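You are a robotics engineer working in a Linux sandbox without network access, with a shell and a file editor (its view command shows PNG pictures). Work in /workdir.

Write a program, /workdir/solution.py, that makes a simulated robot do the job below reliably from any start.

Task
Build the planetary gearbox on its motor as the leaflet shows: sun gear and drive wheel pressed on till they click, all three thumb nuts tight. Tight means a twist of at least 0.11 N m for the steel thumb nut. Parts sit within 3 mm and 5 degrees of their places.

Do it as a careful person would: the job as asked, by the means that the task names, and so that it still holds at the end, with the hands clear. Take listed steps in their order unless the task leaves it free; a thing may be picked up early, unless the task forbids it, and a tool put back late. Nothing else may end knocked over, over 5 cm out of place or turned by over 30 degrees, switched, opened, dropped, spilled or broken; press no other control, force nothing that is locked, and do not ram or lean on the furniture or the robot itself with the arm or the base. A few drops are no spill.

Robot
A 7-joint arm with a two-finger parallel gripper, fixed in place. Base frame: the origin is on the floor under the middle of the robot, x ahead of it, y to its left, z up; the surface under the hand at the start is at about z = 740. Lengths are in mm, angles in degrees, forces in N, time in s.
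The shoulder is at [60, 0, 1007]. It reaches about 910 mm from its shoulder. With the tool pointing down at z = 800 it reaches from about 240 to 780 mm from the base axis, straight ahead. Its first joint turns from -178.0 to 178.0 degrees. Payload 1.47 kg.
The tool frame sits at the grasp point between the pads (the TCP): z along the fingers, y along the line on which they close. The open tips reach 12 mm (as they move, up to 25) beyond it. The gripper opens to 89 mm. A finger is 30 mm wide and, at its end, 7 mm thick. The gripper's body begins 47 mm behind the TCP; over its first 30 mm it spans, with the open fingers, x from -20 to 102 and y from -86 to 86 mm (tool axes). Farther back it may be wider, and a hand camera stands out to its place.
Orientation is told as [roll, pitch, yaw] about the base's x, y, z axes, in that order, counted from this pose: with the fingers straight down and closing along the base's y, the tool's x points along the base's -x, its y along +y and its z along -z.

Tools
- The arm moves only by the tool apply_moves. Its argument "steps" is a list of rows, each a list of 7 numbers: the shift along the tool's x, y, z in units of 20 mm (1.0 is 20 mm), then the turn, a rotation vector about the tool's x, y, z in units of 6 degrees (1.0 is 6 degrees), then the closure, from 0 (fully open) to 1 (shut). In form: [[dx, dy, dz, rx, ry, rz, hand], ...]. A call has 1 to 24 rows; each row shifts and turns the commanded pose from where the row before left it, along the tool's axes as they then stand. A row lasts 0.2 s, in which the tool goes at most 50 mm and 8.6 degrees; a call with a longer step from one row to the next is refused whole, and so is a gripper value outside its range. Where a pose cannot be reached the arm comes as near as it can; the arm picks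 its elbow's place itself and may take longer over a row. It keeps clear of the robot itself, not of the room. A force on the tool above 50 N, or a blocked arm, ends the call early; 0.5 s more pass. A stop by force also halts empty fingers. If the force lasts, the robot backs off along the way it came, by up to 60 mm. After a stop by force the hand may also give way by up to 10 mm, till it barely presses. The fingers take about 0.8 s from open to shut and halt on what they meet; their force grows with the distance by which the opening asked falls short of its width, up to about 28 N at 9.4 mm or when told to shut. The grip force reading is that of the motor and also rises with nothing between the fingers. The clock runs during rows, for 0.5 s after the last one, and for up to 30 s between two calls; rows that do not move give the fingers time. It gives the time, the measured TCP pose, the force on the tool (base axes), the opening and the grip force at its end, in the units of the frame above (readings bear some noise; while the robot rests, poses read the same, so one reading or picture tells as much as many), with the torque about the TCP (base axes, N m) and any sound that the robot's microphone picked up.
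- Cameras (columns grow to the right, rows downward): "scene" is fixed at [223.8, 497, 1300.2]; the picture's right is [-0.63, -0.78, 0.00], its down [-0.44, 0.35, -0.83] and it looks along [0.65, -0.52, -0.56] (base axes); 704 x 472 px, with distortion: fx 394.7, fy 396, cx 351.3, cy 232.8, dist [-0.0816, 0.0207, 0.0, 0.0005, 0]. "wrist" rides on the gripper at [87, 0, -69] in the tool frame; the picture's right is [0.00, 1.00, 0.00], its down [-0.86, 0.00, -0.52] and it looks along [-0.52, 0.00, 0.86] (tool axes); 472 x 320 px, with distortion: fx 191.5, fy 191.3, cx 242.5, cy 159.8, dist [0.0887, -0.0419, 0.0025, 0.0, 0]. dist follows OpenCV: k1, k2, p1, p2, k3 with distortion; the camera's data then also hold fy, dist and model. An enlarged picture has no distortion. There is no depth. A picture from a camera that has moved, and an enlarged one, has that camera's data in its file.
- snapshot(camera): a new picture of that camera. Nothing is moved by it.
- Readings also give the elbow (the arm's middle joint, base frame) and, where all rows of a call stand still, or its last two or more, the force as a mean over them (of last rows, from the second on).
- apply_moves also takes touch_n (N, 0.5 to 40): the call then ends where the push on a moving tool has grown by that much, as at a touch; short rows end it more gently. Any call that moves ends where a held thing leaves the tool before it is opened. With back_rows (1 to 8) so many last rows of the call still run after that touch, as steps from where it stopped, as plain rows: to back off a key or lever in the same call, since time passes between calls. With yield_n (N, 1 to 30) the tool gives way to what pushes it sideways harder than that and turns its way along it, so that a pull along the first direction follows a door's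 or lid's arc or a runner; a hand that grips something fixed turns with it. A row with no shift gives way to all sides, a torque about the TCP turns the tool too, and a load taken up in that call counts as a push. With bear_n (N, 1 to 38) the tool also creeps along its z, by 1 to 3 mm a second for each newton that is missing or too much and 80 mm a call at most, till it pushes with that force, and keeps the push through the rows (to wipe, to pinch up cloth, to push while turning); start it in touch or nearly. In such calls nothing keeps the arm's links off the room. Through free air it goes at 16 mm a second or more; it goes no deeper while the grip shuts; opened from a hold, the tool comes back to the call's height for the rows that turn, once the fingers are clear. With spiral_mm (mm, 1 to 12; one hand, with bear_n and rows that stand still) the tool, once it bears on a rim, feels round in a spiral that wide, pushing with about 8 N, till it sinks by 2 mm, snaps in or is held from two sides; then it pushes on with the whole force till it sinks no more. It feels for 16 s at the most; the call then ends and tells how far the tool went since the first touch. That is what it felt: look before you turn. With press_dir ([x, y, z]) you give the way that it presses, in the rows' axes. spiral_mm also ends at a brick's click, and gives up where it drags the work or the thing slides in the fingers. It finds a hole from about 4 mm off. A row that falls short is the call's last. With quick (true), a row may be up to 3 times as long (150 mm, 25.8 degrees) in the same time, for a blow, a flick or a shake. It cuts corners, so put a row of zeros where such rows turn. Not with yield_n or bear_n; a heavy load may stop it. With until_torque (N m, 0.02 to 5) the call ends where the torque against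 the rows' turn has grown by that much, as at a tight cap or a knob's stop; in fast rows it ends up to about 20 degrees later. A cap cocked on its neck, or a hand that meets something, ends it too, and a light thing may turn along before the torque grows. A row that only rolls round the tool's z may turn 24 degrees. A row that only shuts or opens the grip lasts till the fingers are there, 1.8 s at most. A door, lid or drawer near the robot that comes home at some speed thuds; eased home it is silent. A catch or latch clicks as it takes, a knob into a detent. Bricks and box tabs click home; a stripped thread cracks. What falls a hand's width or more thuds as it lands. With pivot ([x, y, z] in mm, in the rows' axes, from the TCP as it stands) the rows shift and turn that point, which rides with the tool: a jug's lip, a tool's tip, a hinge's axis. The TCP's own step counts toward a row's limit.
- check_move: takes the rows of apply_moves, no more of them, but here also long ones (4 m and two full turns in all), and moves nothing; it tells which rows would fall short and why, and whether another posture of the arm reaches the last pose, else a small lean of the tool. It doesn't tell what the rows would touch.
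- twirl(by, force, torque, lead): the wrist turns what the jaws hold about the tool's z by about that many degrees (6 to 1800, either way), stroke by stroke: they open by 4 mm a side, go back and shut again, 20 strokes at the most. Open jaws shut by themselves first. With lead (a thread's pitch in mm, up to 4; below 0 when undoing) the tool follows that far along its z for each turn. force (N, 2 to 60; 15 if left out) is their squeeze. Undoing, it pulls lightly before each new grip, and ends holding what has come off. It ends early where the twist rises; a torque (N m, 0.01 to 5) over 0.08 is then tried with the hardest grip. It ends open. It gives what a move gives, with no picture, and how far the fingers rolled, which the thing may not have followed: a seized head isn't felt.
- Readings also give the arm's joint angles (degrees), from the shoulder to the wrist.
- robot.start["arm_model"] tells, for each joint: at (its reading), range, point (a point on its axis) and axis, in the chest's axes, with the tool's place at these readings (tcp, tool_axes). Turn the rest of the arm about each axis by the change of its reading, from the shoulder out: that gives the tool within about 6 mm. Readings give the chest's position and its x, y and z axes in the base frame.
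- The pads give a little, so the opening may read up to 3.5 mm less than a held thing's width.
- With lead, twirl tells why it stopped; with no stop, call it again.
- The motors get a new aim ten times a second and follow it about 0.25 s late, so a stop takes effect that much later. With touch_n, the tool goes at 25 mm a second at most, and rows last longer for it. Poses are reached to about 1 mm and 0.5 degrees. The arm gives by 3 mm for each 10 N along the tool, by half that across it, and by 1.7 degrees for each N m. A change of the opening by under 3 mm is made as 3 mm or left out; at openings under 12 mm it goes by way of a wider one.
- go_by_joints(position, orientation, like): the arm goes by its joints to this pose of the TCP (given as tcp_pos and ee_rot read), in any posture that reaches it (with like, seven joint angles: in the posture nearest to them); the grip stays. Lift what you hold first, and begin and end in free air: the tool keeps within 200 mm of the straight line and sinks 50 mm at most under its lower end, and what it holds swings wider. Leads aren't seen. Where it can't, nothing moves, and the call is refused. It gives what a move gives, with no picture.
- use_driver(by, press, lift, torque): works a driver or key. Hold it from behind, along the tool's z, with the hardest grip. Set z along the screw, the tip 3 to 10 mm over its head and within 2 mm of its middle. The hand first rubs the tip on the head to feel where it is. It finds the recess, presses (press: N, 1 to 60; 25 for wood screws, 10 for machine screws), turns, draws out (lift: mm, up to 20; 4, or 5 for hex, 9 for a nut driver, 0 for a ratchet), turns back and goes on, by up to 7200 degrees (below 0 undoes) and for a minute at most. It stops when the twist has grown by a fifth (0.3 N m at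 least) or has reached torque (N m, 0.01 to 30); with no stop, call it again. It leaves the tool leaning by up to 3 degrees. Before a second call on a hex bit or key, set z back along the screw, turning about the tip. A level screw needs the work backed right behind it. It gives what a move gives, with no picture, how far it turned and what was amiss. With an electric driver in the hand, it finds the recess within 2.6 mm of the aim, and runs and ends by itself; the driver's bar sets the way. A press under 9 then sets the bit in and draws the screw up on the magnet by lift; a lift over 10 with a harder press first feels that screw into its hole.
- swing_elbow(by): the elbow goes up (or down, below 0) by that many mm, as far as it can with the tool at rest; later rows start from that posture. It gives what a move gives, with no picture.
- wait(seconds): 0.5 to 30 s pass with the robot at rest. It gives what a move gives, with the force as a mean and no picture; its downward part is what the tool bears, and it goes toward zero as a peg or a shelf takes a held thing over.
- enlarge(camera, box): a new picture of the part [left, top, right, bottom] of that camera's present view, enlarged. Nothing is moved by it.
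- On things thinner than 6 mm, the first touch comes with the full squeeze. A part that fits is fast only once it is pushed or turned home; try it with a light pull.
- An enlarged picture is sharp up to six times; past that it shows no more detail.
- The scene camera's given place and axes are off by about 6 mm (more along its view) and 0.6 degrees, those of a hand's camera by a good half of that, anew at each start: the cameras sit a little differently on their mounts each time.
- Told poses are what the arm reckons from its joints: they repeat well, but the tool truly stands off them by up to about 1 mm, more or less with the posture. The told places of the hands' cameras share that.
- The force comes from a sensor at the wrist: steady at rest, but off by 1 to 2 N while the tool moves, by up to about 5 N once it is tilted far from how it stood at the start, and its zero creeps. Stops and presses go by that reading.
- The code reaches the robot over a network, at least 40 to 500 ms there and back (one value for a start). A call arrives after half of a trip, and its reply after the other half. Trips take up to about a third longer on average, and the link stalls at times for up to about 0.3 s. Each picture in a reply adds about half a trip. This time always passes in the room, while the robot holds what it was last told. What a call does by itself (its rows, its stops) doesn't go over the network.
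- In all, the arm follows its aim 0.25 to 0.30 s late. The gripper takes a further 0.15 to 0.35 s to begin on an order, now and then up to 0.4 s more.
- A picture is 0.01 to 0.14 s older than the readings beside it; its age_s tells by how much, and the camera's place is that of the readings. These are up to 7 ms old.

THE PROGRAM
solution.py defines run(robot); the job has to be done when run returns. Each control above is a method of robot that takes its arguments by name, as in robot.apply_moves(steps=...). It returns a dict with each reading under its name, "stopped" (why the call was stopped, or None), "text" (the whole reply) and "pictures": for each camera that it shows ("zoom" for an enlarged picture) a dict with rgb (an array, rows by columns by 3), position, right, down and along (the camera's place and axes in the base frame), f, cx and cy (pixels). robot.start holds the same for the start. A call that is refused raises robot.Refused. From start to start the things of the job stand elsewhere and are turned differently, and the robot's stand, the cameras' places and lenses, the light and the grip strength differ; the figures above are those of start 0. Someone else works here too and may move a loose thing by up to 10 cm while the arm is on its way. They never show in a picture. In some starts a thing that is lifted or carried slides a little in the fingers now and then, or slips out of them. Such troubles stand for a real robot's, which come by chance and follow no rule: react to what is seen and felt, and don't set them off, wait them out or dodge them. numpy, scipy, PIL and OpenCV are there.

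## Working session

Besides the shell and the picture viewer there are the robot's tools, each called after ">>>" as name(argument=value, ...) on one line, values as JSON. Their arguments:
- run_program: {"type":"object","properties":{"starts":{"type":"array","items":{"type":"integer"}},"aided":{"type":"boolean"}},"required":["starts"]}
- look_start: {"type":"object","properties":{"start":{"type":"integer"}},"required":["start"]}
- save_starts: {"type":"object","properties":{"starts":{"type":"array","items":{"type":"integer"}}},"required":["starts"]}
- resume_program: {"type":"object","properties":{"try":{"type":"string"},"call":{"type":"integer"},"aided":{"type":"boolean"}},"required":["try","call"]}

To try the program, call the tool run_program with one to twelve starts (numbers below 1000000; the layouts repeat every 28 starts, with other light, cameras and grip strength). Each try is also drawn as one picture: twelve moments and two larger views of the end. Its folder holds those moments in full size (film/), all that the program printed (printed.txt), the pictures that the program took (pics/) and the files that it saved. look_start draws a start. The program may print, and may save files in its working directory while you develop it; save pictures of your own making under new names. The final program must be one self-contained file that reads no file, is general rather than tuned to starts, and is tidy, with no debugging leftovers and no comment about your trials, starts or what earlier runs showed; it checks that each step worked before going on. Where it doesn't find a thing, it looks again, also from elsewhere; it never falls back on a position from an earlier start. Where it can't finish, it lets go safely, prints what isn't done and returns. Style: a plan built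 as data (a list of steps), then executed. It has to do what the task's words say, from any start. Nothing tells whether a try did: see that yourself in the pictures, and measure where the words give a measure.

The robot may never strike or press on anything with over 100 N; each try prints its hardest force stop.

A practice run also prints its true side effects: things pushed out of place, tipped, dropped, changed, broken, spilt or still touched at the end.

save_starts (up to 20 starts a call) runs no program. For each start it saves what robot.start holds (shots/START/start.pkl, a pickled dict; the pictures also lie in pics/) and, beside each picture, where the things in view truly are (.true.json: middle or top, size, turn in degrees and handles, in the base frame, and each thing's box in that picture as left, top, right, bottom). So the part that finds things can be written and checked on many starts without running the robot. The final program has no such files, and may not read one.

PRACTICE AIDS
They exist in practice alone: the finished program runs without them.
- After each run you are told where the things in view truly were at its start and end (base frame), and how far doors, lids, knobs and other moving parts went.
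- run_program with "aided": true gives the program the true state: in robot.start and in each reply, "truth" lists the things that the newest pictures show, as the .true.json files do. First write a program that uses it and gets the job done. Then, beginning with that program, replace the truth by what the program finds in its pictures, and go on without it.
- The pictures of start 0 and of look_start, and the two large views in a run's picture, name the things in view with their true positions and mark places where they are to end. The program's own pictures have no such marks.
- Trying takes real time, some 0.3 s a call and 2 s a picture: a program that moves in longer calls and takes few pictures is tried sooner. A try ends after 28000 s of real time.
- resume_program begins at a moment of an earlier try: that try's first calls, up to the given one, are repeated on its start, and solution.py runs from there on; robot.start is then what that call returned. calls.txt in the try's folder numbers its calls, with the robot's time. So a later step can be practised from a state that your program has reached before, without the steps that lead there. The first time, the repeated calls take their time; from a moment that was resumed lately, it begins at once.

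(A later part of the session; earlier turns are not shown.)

```bash
cd /workdir && ls && ls src runs && cat src/a_head.py src/b_shapes.py
```

```text
__pycache__
build.sh
dev.py
gb.py
hook.py
m1.py
m2.py
meas.py
mont.py
pics
runs
shots
solution.py
src
start0
t1.py
t2.py
tmp
runs:
003_start0
004_start0
005_start0
006_start108
006_start11
006_start22
006_start47
007_start0
007_start110
007_start15
007_start20
007_start29
007_start60

src:
a_head.py
b_shapes.py
c_vision.py
d_arm.py
e_bench.py
"""Builds the planetary gearbox on its motor, in the order of the leaflet.

Lengths are in mm, angles in degrees, forces in N.  A pose is a 4 x 4 matrix.  Parts are found by fitting
their outlines to enlarged pictures of the wrist camera.
"""
from dataclasses import dataclass, field

import cv2
import numpy as np
from scipy.optimize import least_squares
from scipy.spatial.transform import Rotation


class Trouble(Exception):
    """A step did not work."""


# ---------------------------------------------------------------------------------------------- geometry

def pose(position=(0, 0, 0), turn=(0, 0, 0)):
    """The pose at a position, turned by a rotation vector."""
    matrix = np.eye(4)
    matrix[:3, :3] = Rotation.from_rotvec(turn, degrees=True).as_matrix()
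    matrix[:3, 3] = position
    return matrix


def upright(position=(0, 0, 0), yaw=0.0):
    return pose(position, (0, 0, yaw))


def shifted(frame, shift):
    """The pose moved along the base's axes."""
    return pose(shift) @ frame


def raised(frame, by):
    return shifted(frame, (0, 0, by))


def inverse(frame):
    return np.linalg.inv(frame)


def transform(frame, points):
    return np.asarray(points, float) @ frame[:3, :3].T + frame[:3, 3]


def turn_of(frame):
    return Rotation.from_matrix(frame[:3, :3]).as_rotvec(degrees=True)


def yaw_of(frame):
    return bearing(frame[:2, 0])


def lean_of(frame):
    """The angle between a pose's z and the vertical."""
    return np.degrees(np.arccos(np.clip(frame[2, 2], -1, 1)))


def bearing(vector):
    return np.degrees(np.arctan2(vector[1], vector[0]))


def polar(radius, angle, z=0.0):
    return np.array([radius * np.cos(np.radians(angle)), radius * np.sin(np.radians(angle)), z])


def wrap(angle, period=360.0):
    return (angle + period / 2) % period - period / 2


def apart(a, b):
    """The level distance between two poses."""
    return np.linalg.norm(a[:2, 3] - b[:2, 3])


def tool_pose(position, heading, tilt=0.0):
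    """Fingers down, the camera's side toward `heading`, the finger tips swung that way by `tilt`."""
    return upright(position, heading) @ pose(turn=(0, -tilt, 0)) @ pose(turn=(180, 0, 0))


def tilt_of(tool):
    return np.degrees(np.arcsin(np.clip(tool[2, 0], -1, 1)))


# ------------------------------------------------------------------------------------- shapes of the parts

STUD_CIRCLE = 35.5
PIN_CIRCLE = 15.0
THIRDS = (0.0, 120.0, 240.0)


@dataclass
class Shape:
    """A part in its own frame: the origin is under its middle, z runs up its axis."""
    name: str
    radius: float
    height: float
    period: float           # the turn that maps it onto itself; 0 for a round part
    rims: list              # (radius, z) of the circles round its axis that show from above
    solids: list            # (x, y, inner radius, outer radius, bottom, top) of the tubes that hide things
    paint: tuple            # (name of the colour, radius, z) of a circle on which that colour shows
    outlines: list = field(default_factory=list)    # further edges: rows of a point and its direction
    posts: list = field(default_factory=list)       # (x, y, radius, bottom, top) of smooth cylinders

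    def edges(self, eye):
        """Points and directions of all edges, with the flanks of its cylinders as seen from `eye`."""
        rows = list(self.outlines) + [arc(radius, z) for radius, z in self.rims]
        for x, y, radius, bottom, top in self.posts:
            toward = eye[:2] - (x, y)
            distance = np.linalg.norm(toward)
            if distance > 0.25 * abs(eye[2] - top) + radius:
                for side in (-1, 1):
                    foot = polar(radius, bearing(toward) + side * np.degrees(np.arccos(radius / distance))) + (x, y, 0)
                    rows.append(stroke(foot + (0, 0, bottom), foot + (0, 0, top)))
        return np.vstack(rows)

    def hides(self, points, eye):
        """Which of the points this part hides from `eye`."""
        hidden = np.zeros(len(points), bool)
        rays = eye - points
        rise = np.where(np.abs(rays[:, 2]) < 1e-6, 1e-6, rays[:, 2])
        square = np.maximum((rays[:, :2] ** 2).sum(1), 1e-9)
        for x, y, inner, outer, bottom, top in self.solids:
            ends = np.sort(np.clip((np.array([[bottom + 0.2], [top - 0.2]]) - points[:, 2]) / rise, 0, 1), axis=0)
            offset = points[:, :2] - (x, y)
            nearest = np.clip(-(offset * rays[:, :2]).sum(1) / square, *ends)
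            reach = np.linalg.norm(offset + np.vstack([ends, nearest])[..., None] * rays[:, :2], axis=2)
            hidden |= (ends[1] > ends[0]) & (reach[2] < outer - 0.15) & (reach[:2].max(0) > inner + 0.15)
        return hidden


def arc(radius, z, centre=(0, 0), first=0.0, last=360.0):
    count = int(np.ceil((last - first) / 360 * np.clip(6 * radius, 20, 110)))
    angle = np.radians(first + (np.arange(count) + 0.5) * (last - first) / count)
    cos, sin = np.cos(angle), np.sin(angle)
    return np.stack([centre[0] + radius * cos, centre[1] + radius * sin, z + 0 * cos, -sin, cos, 0 * cos], 1)


def stroke(start, end, spacing=1.5):
    start, end = np.array(start, float), np.array(end, float)
    length = np.linalg.norm(end - start)
    count = int(np.ceil(length / spacing))
    share = (np.arange(count)[:, None] + 0.5) / count
    return np.hstack([start + share * (end - start), np.tile((end - start) / length, (count, 1))])


def repeated(edges, period=120.0, first=0.0):
    """The edges, again and again round the axis."""
    edges = np.vstack(edges)
    turns = [upright(yaw=yaw)[:3, :3].T for yaw in np.arange(first, first + 360, period)]
    return np.vstack([np.hstack([edges[:, :3] @ turn, edges[:, 3:] @ turn]) for turn in turns])


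def three(circle, *sizes):
    return [(*polar(circle, angle)[:2], *sizes) for angle in THIRDS]


def lug_outline(z):
    """The three lugs that the motor's plate, the ring gear and the cover share."""
    return repeated([arc(6.85, z, (STUD_CIRCLE, 0), -90, 90),
                     stroke((27.5, 6.85, z), (STUD_CIRCLE, 6.85, z)), stroke((27.5, -6.85, z), (STUD_CIRCLE, -6.85, z))])


def lugged_solids(inner, bottom, top):
    return ([(0, 0, inner, 27.35, bottom, top)] + three(STUD_CIRCLE, 3.6, 6.85, bottom, top)
            + three(28.5, -1, 4.5, bottom, top))


def tooth_outline(z):
    return repeated([stroke((r0, side * w0, z), (r1, side * w1, z), 0.5) for side in (-1, 1)
                     for r0, w0, r1, w1 in ((6.4, 0.85, 7.4, 0.75), (7.4, 0.75, 8.4, 0.35))], 30)


MOTOR = Shape(
    "motor", 62, 43, 120, [(27.35, 0)],
    lugged_solids(-1, -3, 0) + three(STUD_CIRCLE, -1, 3, 0, 42.5) + [(0, 0, -1, 2.5, 0, 14.4), (0, 0, -1, 4.5, 0, 4)],
    ("steel", 18, 0), [lug_outline(0), repeated([arc(2.35, 43.2, (STUD_CIRCLE, 0))]), arc(1.8, 15)],
    three(STUD_CIRCLE, 3, 2, 42) + [(0, 0, 2.5, 5, 14)])
CARRIER = Shape(
    "planet carrier", 19.8, 27, 120, [(19.75, 3.8), (5.15, 3.8)],
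    [(0, 0, 5.15, 19.75, 0, 3.8)] + three(PIN_CIRCLE, -1, 2.5, 0, 26.4), ("teal", 10, 3.8),
    [repeated([arc(1.8, 27, (PIN_CIRCLE, 0))])], three(PIN_CIRCLE, 2.5, 12, 26))
SUN = Shape(
    "sun gear", 8.7, 10, 30, [(2.7, 10)], [(0, 0, 2.6, 6.1, 0, 10)], ("brass", 4.5, 10),
    [tooth_outline(10), repeated([arc(6.05, 10, first=11, last=19)], 30)])
PLANET = Shape(
    "planet gear", 8.7, 18, 30, [(2.95, 18), (5.4, 18)], [(0, 0, 2.7, 5.8, 0, 17.7)], ("white", 4.2, 18),
    [tooth_outline(10)], [(0, 0, 5.8, 11, 17)])
RING = Shape(
    "ring gear", 42.5, 29, 120, [(24.0, 29), (27.35, 29)], lugged_solids(24, 0, 29), ("orange", 25.7, 29),
    [lug_outline(29), repeated([arc(3.6, 29, (STUD_CIRCLE, 0))])])
OUTPUT = Shape(
    "output carrier", 19.8, 36, 120, [(19.75, 6.5), (3.3, 36)], [(0, 0, -1, 19.75, 0, 6.5), (0, 0, -1, 4, 0, 35.4)],
    ("teal", 10, 6.5), [repeated([arc(2.8, 6.5, (PIN_CIRCLE, 0))])], [(0, 0, 4, 14, 35)])
COVER = Shape(
    "gearbox cover", 42.5, 14, 120, [(27.35, 4), (14.35, 14), (11.4, 14)], lugged_solids(5, 0, 4) + [(0, 0, 11.4, 14.35, 0, 14)],
    ("dark", 21, 4), [lug_outline(4), repeated([arc(3.5, 4, (STUD_CIRCLE, 0))])])
BEARING = Shape(
    "output bearing", 11, 7, 0, [(10.7, 7), (9.65, 7), (5.95, 7), (4.6, 7)], [(0, 0, 4.2, 11, 0, 6.7)], ("red", 7.8, 7))
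NUT = Shape(
    "steel thumb nut", 8.6, 16, 0, [(8.4, 16), (3.75, 16)], [(0, 0, 3.2, 8.4, 6, 16), (0, 0, 3.2, 6, 0, 6)],
    ("steel", 6, 16), posts=[(0, 0, 8.5, 6, 16)])
WHEEL = Shape(
    "drive wheel", 10, 17, 0, [(10, 16.6)], [(0, 0, -1, 10, 0, 16.6)], ("black", 6, 17), [arc(10, 0.4)])
KINDS = (MOTOR, RING, COVER, CARRIER, OUTPUT, BEARING, WHEEL, SUN, PLANET, NUT)
```

```bash
cd /workdir && cat src/c_vision.py
```

```text
# ------------------------------------------------------------------------------------------------ vision
EDGE_CONTRAST = 0.7

# The least and the most that a colour differs from the table's: brightness, red over green, green over blue.
PAINTS = {
    "orange": ((-1.2, 0.25, 0.0), (0.4, 1.0, 0.9)),
    "dark": ((-1.3, -0.3, -0.5), (-0.1, 0.05, -0.06)),
    "teal": ((-1.2, -1.1, -0.55), (0.3, -0.28, -0.08)),
    "red": ((-1.7, 0.3, -0.4), (0.0, 1.3, 0.2)),
    "black": ((-3.0, -0.3, -0.5), (-0.75, 0.15, 0.15)),
    "brass": ((-1.3, -0.1, 0.3), (0.9, 0.4, 1.6)),
    "white": ((-0.1, -0.25, -0.5), (1.2, 0.02, -0.06)),
    "steel": ((-1.0, -0.25, -0.5), (1.3, 0.04, -0.02)),
}


class View:
    """An enlarged picture with the pose of its camera."""

    def __init__(self, picture, correction):
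        self.told = camera_pose(picture)
        self.camera = self.told @ correction
        self.focal, self.centre = picture["f"], np.array([picture["cx"], picture["cy"]])
        self.image = np.sqrt(picture["rgb"].astype(np.float32))
        self.smooth = cv2.GaussianBlur(self.image, (0, 0), 0.8)
        self.size = np.array(self.image.shape[1::-1])

    def project(self, points):
        """The pixels of points given in the camera's frame."""
        return self.focal * points[..., :2] / np.maximum(points[..., 2:], 1.0) + self.centre

    def pixels(self, points):
        return self.project(transform(inverse(self.camera), points))

    def corners(self):
        return np.array([[0, 0], [1, 0], [1, 1], [0, 1]]) * self.size

    def on_plane(self, pixels, z):
        """The points of a level plane that these pixels show; for rays near the horizon, points far out."""
        rays = np.column_stack([(pixels - self.centre) / self.focal, np.ones(len(pixels))]) @ self.camera[:3, :3].T
        return self.camera[:3, 3] + rays * (z - self.camera[2, 3]) / np.minimum(rays[:, 2:], -0.2)

    def shows(self, pixels, margin=2):
        return ((pixels > margin) & (pixels < self.size - 1 - margin)).all(-1)


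def camera_pose(picture):
    matrix = np.eye(4)
    matrix[:3] = np.transpose([picture[key] for key in ("right", "down", "along", "position")])
    return matrix


def sample(image, pixels):
    pixels = pixels.astype(np.float32)
    return cv2.remap(image, pixels[..., 0], pixels[..., 1], cv2.INTER_LINEAR, borderMode=cv2.BORDER_REPLICATE)


class TopView:
    """Pictures from one camera place, laid flat on a level plane, where level circles show as circles."""

    def __init__(self, views, low, high, z, grain):
        self.eye, self.low, self.z, self.grain = views[0].camera[:3, 3], np.array(low, float), z, grain
        self.size = np.ceil((np.array(high) - low) / grain).astype(int)
        self.image = np.zeros((*self.size[::-1], 3), np.float32)
        tensor = np.zeros_like(self.image)
        for view in views:
            corners = (view.on_plane(view.corners(), z)[:, :2] - self.low) / grain
            first, last = np.clip([corners.min(0), corners.max(0)], 0, self.size).astype(int)
            if min(last - first) < 4:
                continue
            plane = np.array([[grain, 0, low[0] + grain * first[0]], [0, grain, low[1] + grain * first[1]], [0, 0, z],
                              [0, 0, 1]])
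            lens = np.array([[view.focal, 0, view.centre[0]], [0, view.focal, view.centre[1]], [0, 0, 1]])
            excess = grain * view.focal / (self.eye[2] - z)
            source = cv2.GaussianBlur(view.smooth, (0, 0), 0.4 * excess) if excess > 1.5 else view.smooth
            flat = cv2.warpPerspective(source, lens @ inverse(view.camera)[:3] @ plane, tuple(last - first),
                                       flags=cv2.INTER_LINEAR | cv2.WARP_INVERSE_MAP, borderValue=(-1e3,) * 3)
            inside = cv2.erode(flat[..., 0], np.ones((5, 5)))[..., None] >= 0
            dx, dy = (cv2.Sobel(flat, -1, *order, scale=1 / 8) for order in ((1, 0), (0, 1)))
            xx, yy, xy = (np.einsum("ijk,ijk->ij", *pair) for pair in ((dx, dx), (dy, dy), (dx, dy)))
            window = np.s_[first[1]:last[1], first[0]:last[0]]
            np.copyto(tensor[window], np.dstack([xx - yy, 2 * xy, xx + yy]), where=inside)
            np.copyto(self.image[window], flat, where=inside)
        strengths = tensor[::3, ::3, 2]
        floor = 0.03 + (8 * np.percentile(strengths[strengths > 0], 30) if strengths.any() else 0)
        self.lines = [cv2.GaussianBlur(tensor[..., k] / (tensor[..., 2] + floor), (0, 0), 0.7) for k in (0, 1)]

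    def scale(self, z):
        return (self.eye[2] - self.z) / (self.eye[2] - z)

    def cells(self, points):
        """Where points show in this view."""
        return (self.eye[:2] + (points[..., :2] - self.eye[:2]) * self.scale(points[..., 2:]) - self.low) / self.grain

    def circle_fit(self, radius, z):
        """For each cell, how well a circle at height z over it runs along edges."""
        scale = self.scale(z)
        radius = radius * scale / self.grain
        x, y = np.meshgrid(*[np.arange(-int(radius) - 2, int(radius) + 3)] * 2)
        weight = np.maximum(0, 1 - np.abs(np.hypot(x, y) - radius))
        fit = sum(cv2.filter2D(lines, -1, weight * part(2 * np.arctan2(y, x)) / weight.sum())
                  for lines, part in zip(self.lines, (np.cos, np.sin)))
        mapping = np.column_stack([scale * np.eye(2), self.cells(np.array([*self.low, z]))])
        return cv2.warpAffine(fit, mapping, tuple(self.size), flags=cv2.INTER_LINEAR | cv2.WARP_INVERSE_MAP)

    def candidates(self, shape, z, count):
        """The places where the circles of a shape standing at height z fit best, as (score, position)."""
        fit = np.mean([self.circle_fit(radius, z + rise) for radius, rise in shape.rims], 0)
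        rows, columns = np.nonzero((fit >= cv2.dilate(fit, np.ones((7, 7)))) & (fit > 0.12))
        best = np.argsort(-fit[rows, columns])[:count]
        return [(fit[rows[k], columns[k]], np.array([*(self.low + self.grain * np.array([columns[k], rows[k]])), z]))
                for k in best]

    def best_yaw(self, shape, position):
        """The yaw at which the outlines of a shape at this position run along edges best, and how well."""
        if not shape.period:
            return 0.0, 0.0
        edges = np.vstack(shape.outlines)
        yaws = np.arange(0, shape.period, 1.0)
        turn = np.exp(1j * np.radians(yaws))[:, None]
        flat, along = (edges[:, 0] + 1j * edges[:, 1]) * turn, (edges[:, 3] + 1j * edges[:, 4]) * turn
        cells = self.cells(np.dstack([flat.real, flat.imag, edges[:, 2] + 0 * flat.real]) + position)
        fit = -(sample(self.lines[0], cells) * (along ** 2).real + sample(self.lines[1], cells) * (along ** 2).imag).mean(1)
        return yaws[fit.argmax()], fit.max()

    def colour(self, position, radius, z):
        """The median colour on a circle, as logarithms of red, green and blue."""
        colours = sample(self.image, self.cells(arc(radius, z)[None, :, :3] + position))[0]
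        colours = colours[colours[:, 0] > 0]
        return 2 * np.log(np.median(colours, 0) + 1) if len(colours) else np.zeros(3)

    def tint(self, shape, position):
        """The colour of a shape's top against the table round it: brightness, red over green, green over blue."""
        table = self.colour(np.array([*position[:2], self.z]), shape.radius + 14, 0)
        red, green, blue = self.colour(position, *shape.paint[1:]) - table
        return np.array([green, red - green, green - blue])


@dataclass
class Sight:
    """A shape in a picture.  `place` gives its pose in the camera's frame from the numbers that are sought."""
    view: View
    shape: Shape
    place: callable
    blockers: list = field(default_factory=list)    # (shape, pose in the base frame) of what may hide it

    def match(self, numbers, width):
        """The visible edge points, each with the picture's edge within `width` of it and that edge's strength."""
        view, frame = self.view, self.place(numbers)
        eye = inverse(frame)[:3, 3]
        edges = self.shape.edges(eye)
        points = transform(frame, edges[:, :3])
        visible = view.shows(view.project(points), 4) & ~self.shape.hides(edges[:, :3], eye)
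        for blocker, where in self.blockers:
            into = inverse(where) @ view.camera
            visible &= ~blocker.hides(transform(into, points), into[:3, 3])
        edges, points = edges[visible], points[visible]
        if len(edges) == 0:
            return np.zeros((0, 3)), np.zeros((0, 2)), np.zeros((0, 2)), np.zeros(0), np.zeros(0)
        pixels = view.project(points)
        along = view.project(points + 0.01 * edges[:, 3:] @ frame[:3, :3].T) - pixels
        along /= np.linalg.norm(along, axis=1, keepdims=True) + 1e-12
        across = along[:, ::-1] * (1, -1)
        sharpness = view.focal / points[:, 2]
        reach = max(1.5, width * np.median(sharpness))
        offsets = np.arange(-np.ceil(reach) - 1.5, np.ceil(reach) + 1.6, 0.5)
        probes = pixels[:, None] + across[:, None] * offsets[:, None]
        profile = sum(sample(view.smooth, probes + k * along[:, None]) for k in (-1.2, 0, 1.2)) / 3
        slope = np.linalg.norm(profile[:, 4:] - profile[:, :-4], axis=2)
        before, here, after = slope[:, :-2], slope[:, 1:-1], slope[:, 2:]
        merit = np.where((here >= before) & (here > after), np.sqrt(here), 0) * np.exp(-(offsets[3:-3] / reach) ** 2)
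        pick = np.arange(len(edges)), merit.argmax(1)
        bend = np.minimum(before[pick] - 2 * here[pick] + after[pick], -1e-6)
        offset = offsets[3:-3][pick[1]] + np.clip(0.25 * (before[pick] - after[pick]) / bend, -0.5, 0.5)
        strength = np.clip(here[pick] / EDGE_CONTRAST - 0.4, 0, 1) * (merit[pick] > 0)
        return edges[:, :3], pixels + across * offset[:, None], across, strength, sharpness

    def misfit(self, numbers, match):
        """By how many mm each edge point misses its edge in the picture."""
        points, found, across, _, sharpness = match
        return ((self.view.project(transform(self.place(numbers), points)) - found) * across).sum(1) / sharpness

    def quality(self, numbers):
        """The share of the visible outline that lies on edges of the picture."""
        match = self.match(numbers, 0.4)
        close = np.abs(self.misfit(numbers, match)) < 0.15 + 0.5 / match[4]
        return (close * np.sqrt(match[3])).sum() / max(len(close), 30)


def refine(sights, numbers, spreads, widths=(1.2, 0.7, 0.4, 0.3, 0.3)):
    """The numbers for which the shapes' edges lie on those of the pictures; `spreads` hold them near their start."""
    start = numbers = np.array(numbers, float)
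    stiffness = np.diag(1 / np.array(spreads, float) ** 2)
    for width in widths:
        matches = [sight.match(numbers, width) for sight in sights]
        strength = np.concatenate([match[3] for match in matches])

        def misfits(values):
            return np.concatenate([sight.misfit(values, match) for sight, match in zip(sights, matches)])

        error = misfits(numbers)
        slopes = np.transpose([misfits(numbers + 0.01 * unit) - error for unit in np.eye(len(numbers))]) / 0.01
        change = np.zeros(len(numbers))
        for _ in range(6):
            weight = strength / (1 + ((error + slopes @ change) / (0.4 * width)) ** 2) / 0.3 ** 2
            change = -np.linalg.solve(slopes.T * weight @ slopes + stiffness,
                                      slopes.T * weight @ error + stiffness @ (numbers - start))
        numbers = numbers + change
    return numbers


@dataclass
class Found:
    shape: Shape
    pose: np.ndarray
    quality: float


def fit(views, shape, guess, blockers=(), shift=(3, 3, 0.01), turn=(0.01, 0.01, 5), **options):
    """The pose of a shape near the guess; `shift` and `turn` tell how far off the guess may be, in its own axes."""
    def moved(numbers):
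        return guess @ pose(numbers[:3], numbers[3:])

    sights = [Sight(view, shape, lambda numbers, into=inverse(view.camera): into @ moved(numbers), list(blockers))
              for view in views]
    numbers = refine(sights, np.zeros(6), [*shift, *turn[:2], turn[2] if shape.period else 0.01], **options)
    return Found(shape, moved(numbers), min(sight.quality(numbers) for sight in sights))


def search(view, shape, position, reach, blockers=(), slack=0.01, on_table=False):
    """The upright shape that fits best within `reach` of a position, or None; its height may be off by `slack`."""
    position = np.array(position, float)
    eye = view.camera[:3, 3]
    lift = shape.height * np.linalg.norm(position[:2] - eye[:2]) / (eye[2] - position[2] - shape.height)
    half = reach + 1.4 * shape.radius + 16 + lift
    grain = max(0.2, 0.15 * slack, half / 260, 0.9 * np.linalg.norm(eye - position) / view.focal)
    top = TopView([view], position[:2] - half, position[:2] + half, position[2], grain)
    options = []
    for _, place in top.candidates(shape, position[2], 12):
        if np.linalg.norm(place - position) <= reach and len(options) < 3 and (
                not on_table or painted(shape, top.tint(shape, place))):
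            options.append(fit([view], shape, upright(place, top.best_yaw(shape, place)[0]), blockers, (3, 3, slack)))
    return max(options, key=lambda found: found.quality, default=None)


def painted(shape, tint):
    low, high = PAINTS[shape.paint[0]]
    return bool(np.all((tint > low) & (tint < high)))


class Camera:
    """The wrist camera.  `correction` leads from the pose that it is told to have to its true one."""

    def __init__(self, robot, arm):
        self.robot, self.arm = robot, arm
        self.lens = robot.start["pictures"]["wrist"]
        self.told_mount = inverse(arm.pose) @ camera_pose(self.lens)
        self.correction = np.eye(4)

    @property
    def mount(self):
        return self.told_mount @ self.correction

    def tool_of(self, view):
        """The tool's pose at a picture, which tells it more finely than the readings do."""
        return view.told @ inverse(self.told_mount)

    def enlarge(self, box):
        reply = self.robot.enlarge(camera="wrist", box=[int(round(side)) for side in box])
        return View(reply["pictures"]["zoom"], self.correction)

    def aim_at(self, centre, radius):
        """An enlarged picture of a ball round a point."""
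        lens = self.lens
        corners = np.array([polar(radius, angle) for angle in range(0, 360, 30)])
        points = transform(inverse(self.arm.pose @ self.mount), centre) + corners
        flat = points[:, :2] / np.maximum(points[:, 2:], 1.0)
        square = np.minimum((flat ** 2).sum(1, keepdims=True), 2.0)
        pixels = lens["f"] * flat * (1 + lens["dist"][0] * square + lens["dist"][1] * square ** 2) + (lens["cx"], lens["cy"])
        size = np.array(lens["rgb"].shape[1::-1])
        half = np.minimum(np.maximum(np.ptp(pixels, axis=0) / 2, size / 12), size / 2)
        middle = np.clip((pixels.min(0) + pixels.max(0)) / 2, half, size - half)
        return self.enlarge([*(middle - half), *(middle + half)])

    def tiles(self):
        """Enlarged pictures of all that shows above the open fingers."""
        height, width = self.lens["rgb"].shape[:2]
        return [self.enlarge([left * width, top * height, (left + 0.315) * width, (top + 0.325) * height])
                for top in (0, 0.31) for left in (0.055, 0.35, 0.645)]
```

```bash
cd /workdir && cat src/d_arm.py src/e_bench.py hook.py mont.py solution.py build.sh
```

```text
# --------------------------------------------------------------------------------------------------- arm

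FULL_OPENING = 89.0
WRIST_LIMIT = 158.0
ZERO_TURN = pose(turn=(0, 180, 0))


def tip_length(opening):
    """How far the finger tips reach beyond the TCP: they swing on links 55 mm long."""
    return np.sqrt(55.0 ** 2 - (opening / 2 - 8.9) ** 2) - 30.0


class Arm:
    """Moves the tool and keeps the latest readings."""

    def __init__(self, robot):
        self.robot = robot
        self.reading = robot.start
        self.aim = self.pose
        self.closure = 0.0
        self.sounds = []
        self.shoulder = np.array([60.0, 0.0, 1007.0])

    @property
    def pose(self):
        turn = Rotation.from_euler("xyz", self.reading["ee_rot"], degrees=True).as_rotvec(degrees=True)
        return pose(self.reading["tcp_pos"], turn) @ ZERO_TURN

    @property
    def force(self):
        return np.array(self.reading.get("mean force", self.reading["ft_force"]))

    @property
    def opening(self):
        return self.reading["gripper_width"]

    def azimuth(self, position):
        return bearing(position[:2] - self.shoulder[:2])

    def wrist_turn(self, tool):
        """The heading counted from straight outward, which is about what the last joint has to turn."""
        return wrap(yaw_of(tool) - self.azimuth(tool[:3, 3]))

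    def spare_reach(self, tool):
        """How far the arm is from being stretched out or folded up at this pose."""
        x, y, z = transform(inverse(tool), self.shoulder)
        span = np.hypot(np.hypot(x, y) - 76.0, z + 247.0)
        return min(648.8 - span, span - 170.0)

    def take(self, reading, aim=None):
        """Notes a reply.  Without `aim`, the commanded pose is taken to be the measured one."""
        self.reading = reading
        self.aim = self.pose if aim is None else aim
        return reading["stopped"]

    def follow(self, path, rest=0, **options):
        """Runs through the poses, one row each; tells why it was stopped, if it was."""
        path = list(path) + [path[-1] if path else self.aim] * rest
        for first in range(0, len(path), 24):
            rows, last = [], self.aim
            for target in path[first:first + 24]:
                step = inverse(last) @ target
                rows.append([*map(float, step[:3, 3] / 20), *map(float, turn_of(step) / 6), self.closure])
                last = target
            reading = self.robot.apply_moves(steps=rows, **options)
            if self.take(reading, None if reading["stopped"] else last):
                return reading["stopped"]
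        return None

    def line(self, target, step=30.0, turn=7.0, start=None):
        """The poses of a straight way to the target."""
        start = self.aim if start is None else start
        shift, rotation = target[:3, 3] - start[:3, 3], turn_of(target @ inverse(start))
        count = int(max(1, np.ceil(np.linalg.norm(shift) / step), np.ceil(np.linalg.norm(rotation) / turn)))
        spin = pose(turn=turn_of(start))
        return [pose(start[:3, 3] + shift * k / count, rotation * k / count) @ spin for k in range(1, count + 1)]

    def swing(self, target, start=None):
        """The poses of a way round the shoulder on which the wrist stays within its range."""
        def coordinates(tool):
            position = tool[:3, 3]
            return np.array([np.linalg.norm(position[:2] - self.shoulder[:2]), self.azimuth(position), position[2],
                             self.wrist_turn(tool), tilt_of(tool)])

        first, last = coordinates(self.aim if start is None else start), coordinates(target)
        radius, azimuth, height, wrist, tilt = change = last - first
        length = np.linalg.norm([radius, np.radians(azimuth) * max(first[0], last[0]), height])
        count = int(max(1, np.ceil(length / 42), np.ceil(np.hypot(azimuth + wrist, tilt) / 8)))
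        path = []
        for k in range(1, count):
            radius, azimuth, height, wrist, tilt = first + change * k / count
            path.append(tool_pose(polar(radius, azimuth, height) + self.shoulder * (1, 1, 0), azimuth + wrist, tilt))
        return path + [target]

    def unwind(self, target):
        """Goes by the joints to the target, with the elbow upright."""
        like = [self.azimuth(target[:3, 3]), 10, 0, 100, 0, 70, -self.wrist_turn(target)]
        angles = Rotation.from_matrix((target @ ZERO_TURN)[:3, :3]).as_euler("xyz", degrees=True)
        reading = self.robot.go_by_joints(position=target[:3, 3].tolist(), orientation=angles.tolist(),
                                          like=[float(angle) for angle in like])
        self.take(reading, None if reading["stopped"] else target)

    def grip(self, opening, rest=0):
        self.closure = float(np.clip(1 - opening / FULL_OPENING, 0, 1))
        return self.follow([], rest=1 + rest)


# ------------------------------------------------------------------------------------- what is on the table

TABLE_GUESS = 740.0
PLATE_HEIGHT = 48.5
TRAVEL_HEIGHT = 150.0
GOOD_FIT = 0.5
KIT = {MOTOR.name: 1, RING.name: 1, COVER.name: 1, CARRIER.name: 1, OUTPUT.name: 1, BEARING.name: 1, WHEEL.name: 1,
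       SUN.name: 1, PLANET.name: 3, NUT.name: 3}


class Bench:
    """Finds the motor and the loose parts, and knows where there is room."""

    def __init__(self, arm, camera):
        self.arm, self.camera = arm, camera
        self.table = TABLE_GUESS
        self.things = []
        self.overviews = []

    def of_kind(self, shape):
        return sorted((thing for thing in self.things if thing.shape is shape), key=lambda thing: -thing.quality)

    def missing(self):
        return [shape for shape in KINDS if len(self.of_kind(shape)) < KIT[shape.name]]

    def stations(self, azimuth):
        """Two poses for the tool that together show the table in one direction, near and far."""
        foot = self.arm.shoulder * (1, 1, 0)
        return [tool_pose(foot + polar(radius, azimuth, self.table + 260), azimuth, tilt)
                for radius, tilt in ((480, 0), (550, 31))]

    def survey(self):
        """Looks over the table, direction by direction, till the whole kit is found."""
        first = self.arm.azimuth(self.arm.pose[:3, 3])
        toward = -1 if first > 0 else 1
        ahead = [first + toward * 20 + 38 * k for k in (0, toward, -toward, 2 * toward, -2 * toward)]
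        self.arm.unwind(self.stations(ahead[0])[0])
        while ahead and self.missing():
            motors = self.of_kind(MOTOR)
            if motors:
                ahead.sort(key=lambda azimuth: abs(azimuth - self.arm.azimuth(motors[0].pose[:3, 3])))
            stations = self.stations(ahead.pop(0))
            for station in stations[::-1] if tilt_of(self.arm.aim) > 15 else stations:
                self.arm.follow(self.arm.swing(station), rest=1)
                self.look_round()

    def look_round(self, kinds=KINDS):
        """Notes the things that show from where the arm stands."""
        views = self.camera.tiles()
        self.overviews.append(views)
        corners = np.vstack([view.on_plane(view.corners(), self.table) for view in views])[:, :2]
        eye = views[0].camera[:2, 3]
        top = TopView(views, np.maximum(corners.min(0), eye - 450), np.minimum(corners.max(0), eye + 450), self.table, 0.75)
        leads = []
        for shape in kinds:
            for score, place in top.candidates(shape, self.table + PLATE_HEIGHT * (shape is MOTOR), 25):
                if shape.period == 120 and shape.radius > 30:
                    score = min(score, 1.5 * top.best_yaw(shape, place)[1])
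                if score > 0.35 and painted(shape, top.tint(shape, place)):
                    leads.append((shape, place, score))
        pictures = []
        for shape, place, _ in sorted(leads, key=lambda lead: (-lead[0].radius // 15, -lead[2])):
            if any(self.overlap(thing, shape, place) and (thing.shape is shape or thing.shape.radius > 2 * shape.radius)
                   for thing in self.things):
                continue
            near = [view for where, view in pictures if np.linalg.norm(where - place) < 5]
            if not near:
                near = [self.camera.aim_at(place + (0, 0, shape.height / 2), shape.radius + 22)]
                pictures.append((place, near[0]))
            found = search(near[0], shape, place, 5, slack=4, on_table=True)
            if found and found.quality > GOOD_FIT:
                self.note(found)

    @staticmethod
    def overlap(thing, shape, place):
        return np.linalg.norm(thing.pose[:2, 3] - place[:2]) < 0.65 * (thing.shape.radius + shape.radius)

    def note(self, found):
        """Keeps a find, unless something else fits better at its place."""
        rivals = [thing for thing in self.things if self.overlap(thing, found.shape, found.pose[:3, 3])]
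        if all(thing.quality < found.quality for thing in rivals):
            self.things = [thing for thing in self.things if not any(thing is rival for rival in rivals)] + [found]

    def calibrate(self):
        """Finds how the camera truly sits on the hand, from views of the motor from several sides."""
        arm, camera, motor = self.arm, self.camera, self.of_kind(MOTOR)[0]
        centre = motor.pose[:3, 3]
        outward = arm.azimuth(centre)
        views, finds = [], []
        for turn, back in ((0, 80), (-120, 0), (0, 0), (120, 0)):
            station = tool_pose(centre + polar(-back, outward, 75), outward + turn)
            arm.follow(arm.swing(raised(station, 35)) + arm.line(station, start=raised(station, 35))
                       if not views else arm.swing(station), rest=2)
            view = camera.aim_at(centre + (0, 0, 18), 58)
            found = search(view, MOTOR, centre, 20, slack=4)
            if found:
                found = fit([view], MOTOR, found.pose, shift=(3, 3, 5), turn=(1, 1, 3))
            if found and found.quality > GOOD_FIT:
                views.append(view)
                finds.append(found.pose @ upright(yaw=120 * round(wrap(yaw_of(motor.pose) - yaw_of(found.pose)) / 120)))
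        if len(views) < 3:
            raise Trouble("the motor did not show well enough to calibrate the camera")

        def placer(view):
            return lambda n: inverse(view.told @ pose(n[:3], n[3:6])) @ motor.pose @ upright(n[6:9], n[9])

        marks = np.array([polar(STUD_CIRCLE, angle, z) for angle in THIRDS for z in (0, 43)])
        spreads = np.array([4, 4, 4, 0.5, 0.5, 0.5, 20, 20, 20, 10])

        def misfits(numbers):
            return np.concatenate([(view.project(transform(placer(view)(numbers), marks))
                                    - view.pixels(transform(seen, marks))).ravel()
                                   for view, seen in zip(views, finds)] + [numbers / spreads])

        numbers = least_squares(misfits, np.zeros(10)).x
        numbers = refine([Sight(view, MOTOR, placer(view)) for view in views], numbers, spreads, (0.7, 0.4, 0.3, 0.3))
        camera.correction = pose(numbers[:3], numbers[3:6])
        motor.pose = motor.pose @ upright(numbers[6:9], numbers[9])
        self.table = motor.pose[2, 3] - PLATE_HEIGHT
"""Dev-only logging around gb."""
import gb, pickle, time, json, numpy as np, cv2, sys, os
from gb import *
LOG=[];N=[0];T0=time.time()
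def f1(a,n=1): return '['+' '.join(f'{x:.{n}f}' for x in np.ravel(a))+']'
STD=('stopped','text','clock','tcp_pos','ee_rot','ft_force','wrist_torque','gripper_width','grasp_force','joint angles','elbow',"joints allow a turn about the tool's z of",'chest position','chest axes','truth','pictures','mean force')
class Spy:
    def __init__(s,robot): s.r=robot;s.start=robot.start;s.Refused=robot.Refused;s.n=0;s.truth=None;s.log=open('log.txt','w',buffering=1)
    def __getattr__(s,name):
        def call(**kw):
            s.n+=1
            try: r=getattr(s.r,name)(**kw)
            except s.r.Refused as e: say(f'#{s.n} {name} REFUSED {e}');raise
            if r.get('truth'): s.truth=r['truth']
            if 'tcp_pos' in r:
                k={a:b for a,b in kw.items() if a not in('steps','position','orientation','like')}
                ex={a:b for a,b in r.items() if a not in STD}
                say(f"#{s.n} t{r['clock']:.0f} {name.replace('apply_moves','mv')}{len(kw.get('steps',[])) or ''} {k or ''} P{f1(r['tcp_pos'])} R{f1(r['ee_rot'])} F{f1(r.get('mean force',r['ft_force']))} T{f1(r['wrist_torque'],2)} w{r['gripper_width']} g{r['grasp_force']} {'STOP '+r['stopped'] if r['stopped'] else ''} {ex or ''}")
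            elif name=='check_move': say(f"#{s.n} check {r['text']}")
            return r
        return call
SPY=[None]
def say(*a): print(*a,file=SPY[0].log if SPY[0] else sys.stdout)
def overlay(view,shape,where,blockers=(),k=1,im=None):
    if im is None: im=cv2.resize((view.image**2).round().astype(np.uint8),None,fx=k,fy=k,interpolation=cv2.INTER_CUBIC)
    s=Sight(view,shape,lambda n:inverse(view.camera)@where,list(blockers));m=s.match(None,0.4)
    ok=(np.abs(s.misfit(None,m))<0.15+0.5/m[4])&(m[3]>0.1)
    for u,o in zip(view.pixels(transform(where,m[0])),ok):
        cv2.circle(im,tuple(int(round(((v+.5)*k-.5)*16)) for v in u),9,(0,255,0) if o else (255,0,255),-1,cv2.LINE_AA,4)
    return im
def spy(robot,pictures=True):
    s=SPY[0]=Spy(robot);os.makedirs('v',exist_ok=True)
    enl=Camera.enlarge
    def enlarge(self,box):
        v=enl(self,box);v.id=s.n
        if pictures: pickle.dump(dict(rgb=(v.image**2).round().astype(np.uint8),told=v.told,camera=v.camera,f=v.focal,c=v.centre,tool=self.tool_of(v),w=self.arm.opening),open(f'v/{s.n:04d}.pkl','wb'))
        return v
    Camera.enlarge=enlarge
    fit0=gb.fit;search0=gb.search;depth=[0]
    def report(tag,views,shape,r,blockers):
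        if r is None: say(f'   {tag} {shape.name} v{[v.id for v in views]} none');return
        say(f'   {tag} {shape.name} v{[v.id for v in views]} {f1(r.pose[:3,3],2)} yaw {yaw_of(r.pose):.1f} lean {lean_of(r.pose):.1f} q {r.quality:.2f}')
        LOG.append(dict(tag=tag,ids=[v.id for v in views],shape=shape.name,pose=r.pose,q=r.quality,blockers=[(b.name if isinstance(b,Shape) else b.opening,w) for b,w in blockers]))
        pickle.dump(LOG,open('fits.pkl','wb'))
    def fit(views,shape,guess,blockers=(),*a,**k):
        r=fit0(views,shape,guess,blockers,*a,**k)
        if not depth[0]: report('fit',views,shape,r,blockers)
        return r
    def search(view,shape,position,reach,blockers=(),*a,**k):
        depth[0]+=1
        try: r=search0(view,shape,position,reach,blockers,*a,**k)
        finally: depth[0]-=1
        report('search',[view],shape,r,blockers);return r
    gb.fit=fit;gb.search=search
    return s
def loadview(run,i):
    d=pickle.load(open(f'{run}/v/{i:04d}.pkl','rb'))
    t=d['told'];v=View(dict(rgb=d['rgb'],f=d['f'],cx=d['c'][0],cy=d['c'][1],right=t[:3,0],down=t[:3,1],along=t[:3,2],position=t[:3,3]),np.eye(4))
    v.camera=d['camera'];v.id=i;v.tool=d['tool'];v.w=d['w'];return v
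def layout(start):
    th={}
    for s in (start%28,):
        for c in['scene','wrist']:
            for t in json.load(open(f'/workdir/shots/{s}/pics/000_{c}.true.json'))['things']: th[(t['name'],tuple(t['centre']))]=t
    return list(th.values())
import sys
from PIL import Image, ImageDraw
def mont(files,out,cols=2,scale=1.0,labels=None):
    ims=[Image.open(f).convert('RGB') if isinstance(f,str) else Image.fromarray(f) for f in files]
    ims=[i.resize((int(i.width*scale),int(i.height*scale)),Image.LANCZOS) for i in ims]
    w=max(i.width for i in ims);h=max(i.height for i in ims)
    rows=(len(ims)+cols-1)//cols
    M=Image.new('RGB',(w*cols,h*rows))
    d=ImageDraw.Draw(M)
    for k,i in enumerate(ims):
        M.paste(i,((k%cols)*w,(k//cols)*h))
        lab=labels[k] if labels else (files[k][-28:] if isinstance(files[k],str) else str(k))
        d.text(((k%cols)*w+3,(k//cols)*h+3),lab,fill=(255,255,0))
    M.save(out)
if __name__=='__main__':
    mont(sys.argv[4:],sys.argv[1],int(sys.argv[2]),float(sys.argv[3]))
import sys; sys.path.insert(0,'/workdir')
import gb,hook
from gb import *
from hook import say,f1
def run(robot):
    robot=hook.spy(robot)
    arm=Arm(robot);cam=Camera(robot,arm);b=Bench(arm,cam)
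    b.survey()
    for t in b.things: say('THING',t.shape.name,f1(t.pose[:3,3]),'%.2f'%t.quality)
    print('missing',[s.name for s in b.missing()],'n',len(b.things),'stations',len(b.overviews),'minq %.2f'%min(t.quality for t in b.things),'t',arm.reading['clock'])
    b.calibrate();M=b.of_kind(MOTOR)[0].pose
    print('CAL',f1(cam.correction[:3,3],2),f1(turn_of(cam.correction),2),f1(M[:3,3],2),'%.2f'%yaw_of(M),'r %.0f'%np.hypot(M[0,3]-60,M[1,3]))
    out=arm.azimuth(M[:3,3])
    arm.grip(0)
    T=tool_pose(M[:3,3]+polar(4,out+90,15+tip_length(0)+6),out)
    arm.follow(arm.swing(raised(T,45))+arm.line(T,start=raised(T,45)),rest=2)
    arm.follow(arm.line(raised(T,-12),step=0.6),touch_n=3)
    arm.follow([],rest=3)
    for k in range(3): arm.follow(arm.line(raised(arm.aim,-1)),rest=3)
    print('touch: predicted TCP z %.2f'%(T[2,3]-6),arm.reading['tcp_pos'],arm.force)
    for k in range(5): arm.follow(arm.line(raised(arm.aim,1)),rest=3)
    arm.follow(arm.line(raised(T,80)));arm.grip(89)
    for t in b.things:
        p=t.pose[:3,3]
        if t.shape is MOTOR or np.hypot(p[0]-60,p[1])>600: continue
        az=arm.azimuth(p);p=np.array([p[0],p[1],b.table])
        far=apart(t.pose,M)>150
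        vs=[]
        for back,z,turn in ((80,120,0),(0,120,90),(0,65 if far else 120,-90)):
            T=tool_pose(p+polar(-back,az,z),az+turn)
            if not vs: arm.follow(arm.swing(raised(T,30))+[T],rest=2)
            else: arm.follow(arm.swing(T),rest=2)
            v=cam.aim_at(p+(0,0,t.shape.height/2),t.shape.radius+14);vs.append(v)
            r=gb.search(v,t.shape,p,15,slack=1,on_table=True)
        if r: gb.fit(vs,t.shape,r.pose,shift=(3,3,3))
        arm.follow(arm.line(raised(T,b.table+150-T[2,3])))
#!/bin/bash
cd /workdir; cat src/[a-z]_*.py > gb.py
```

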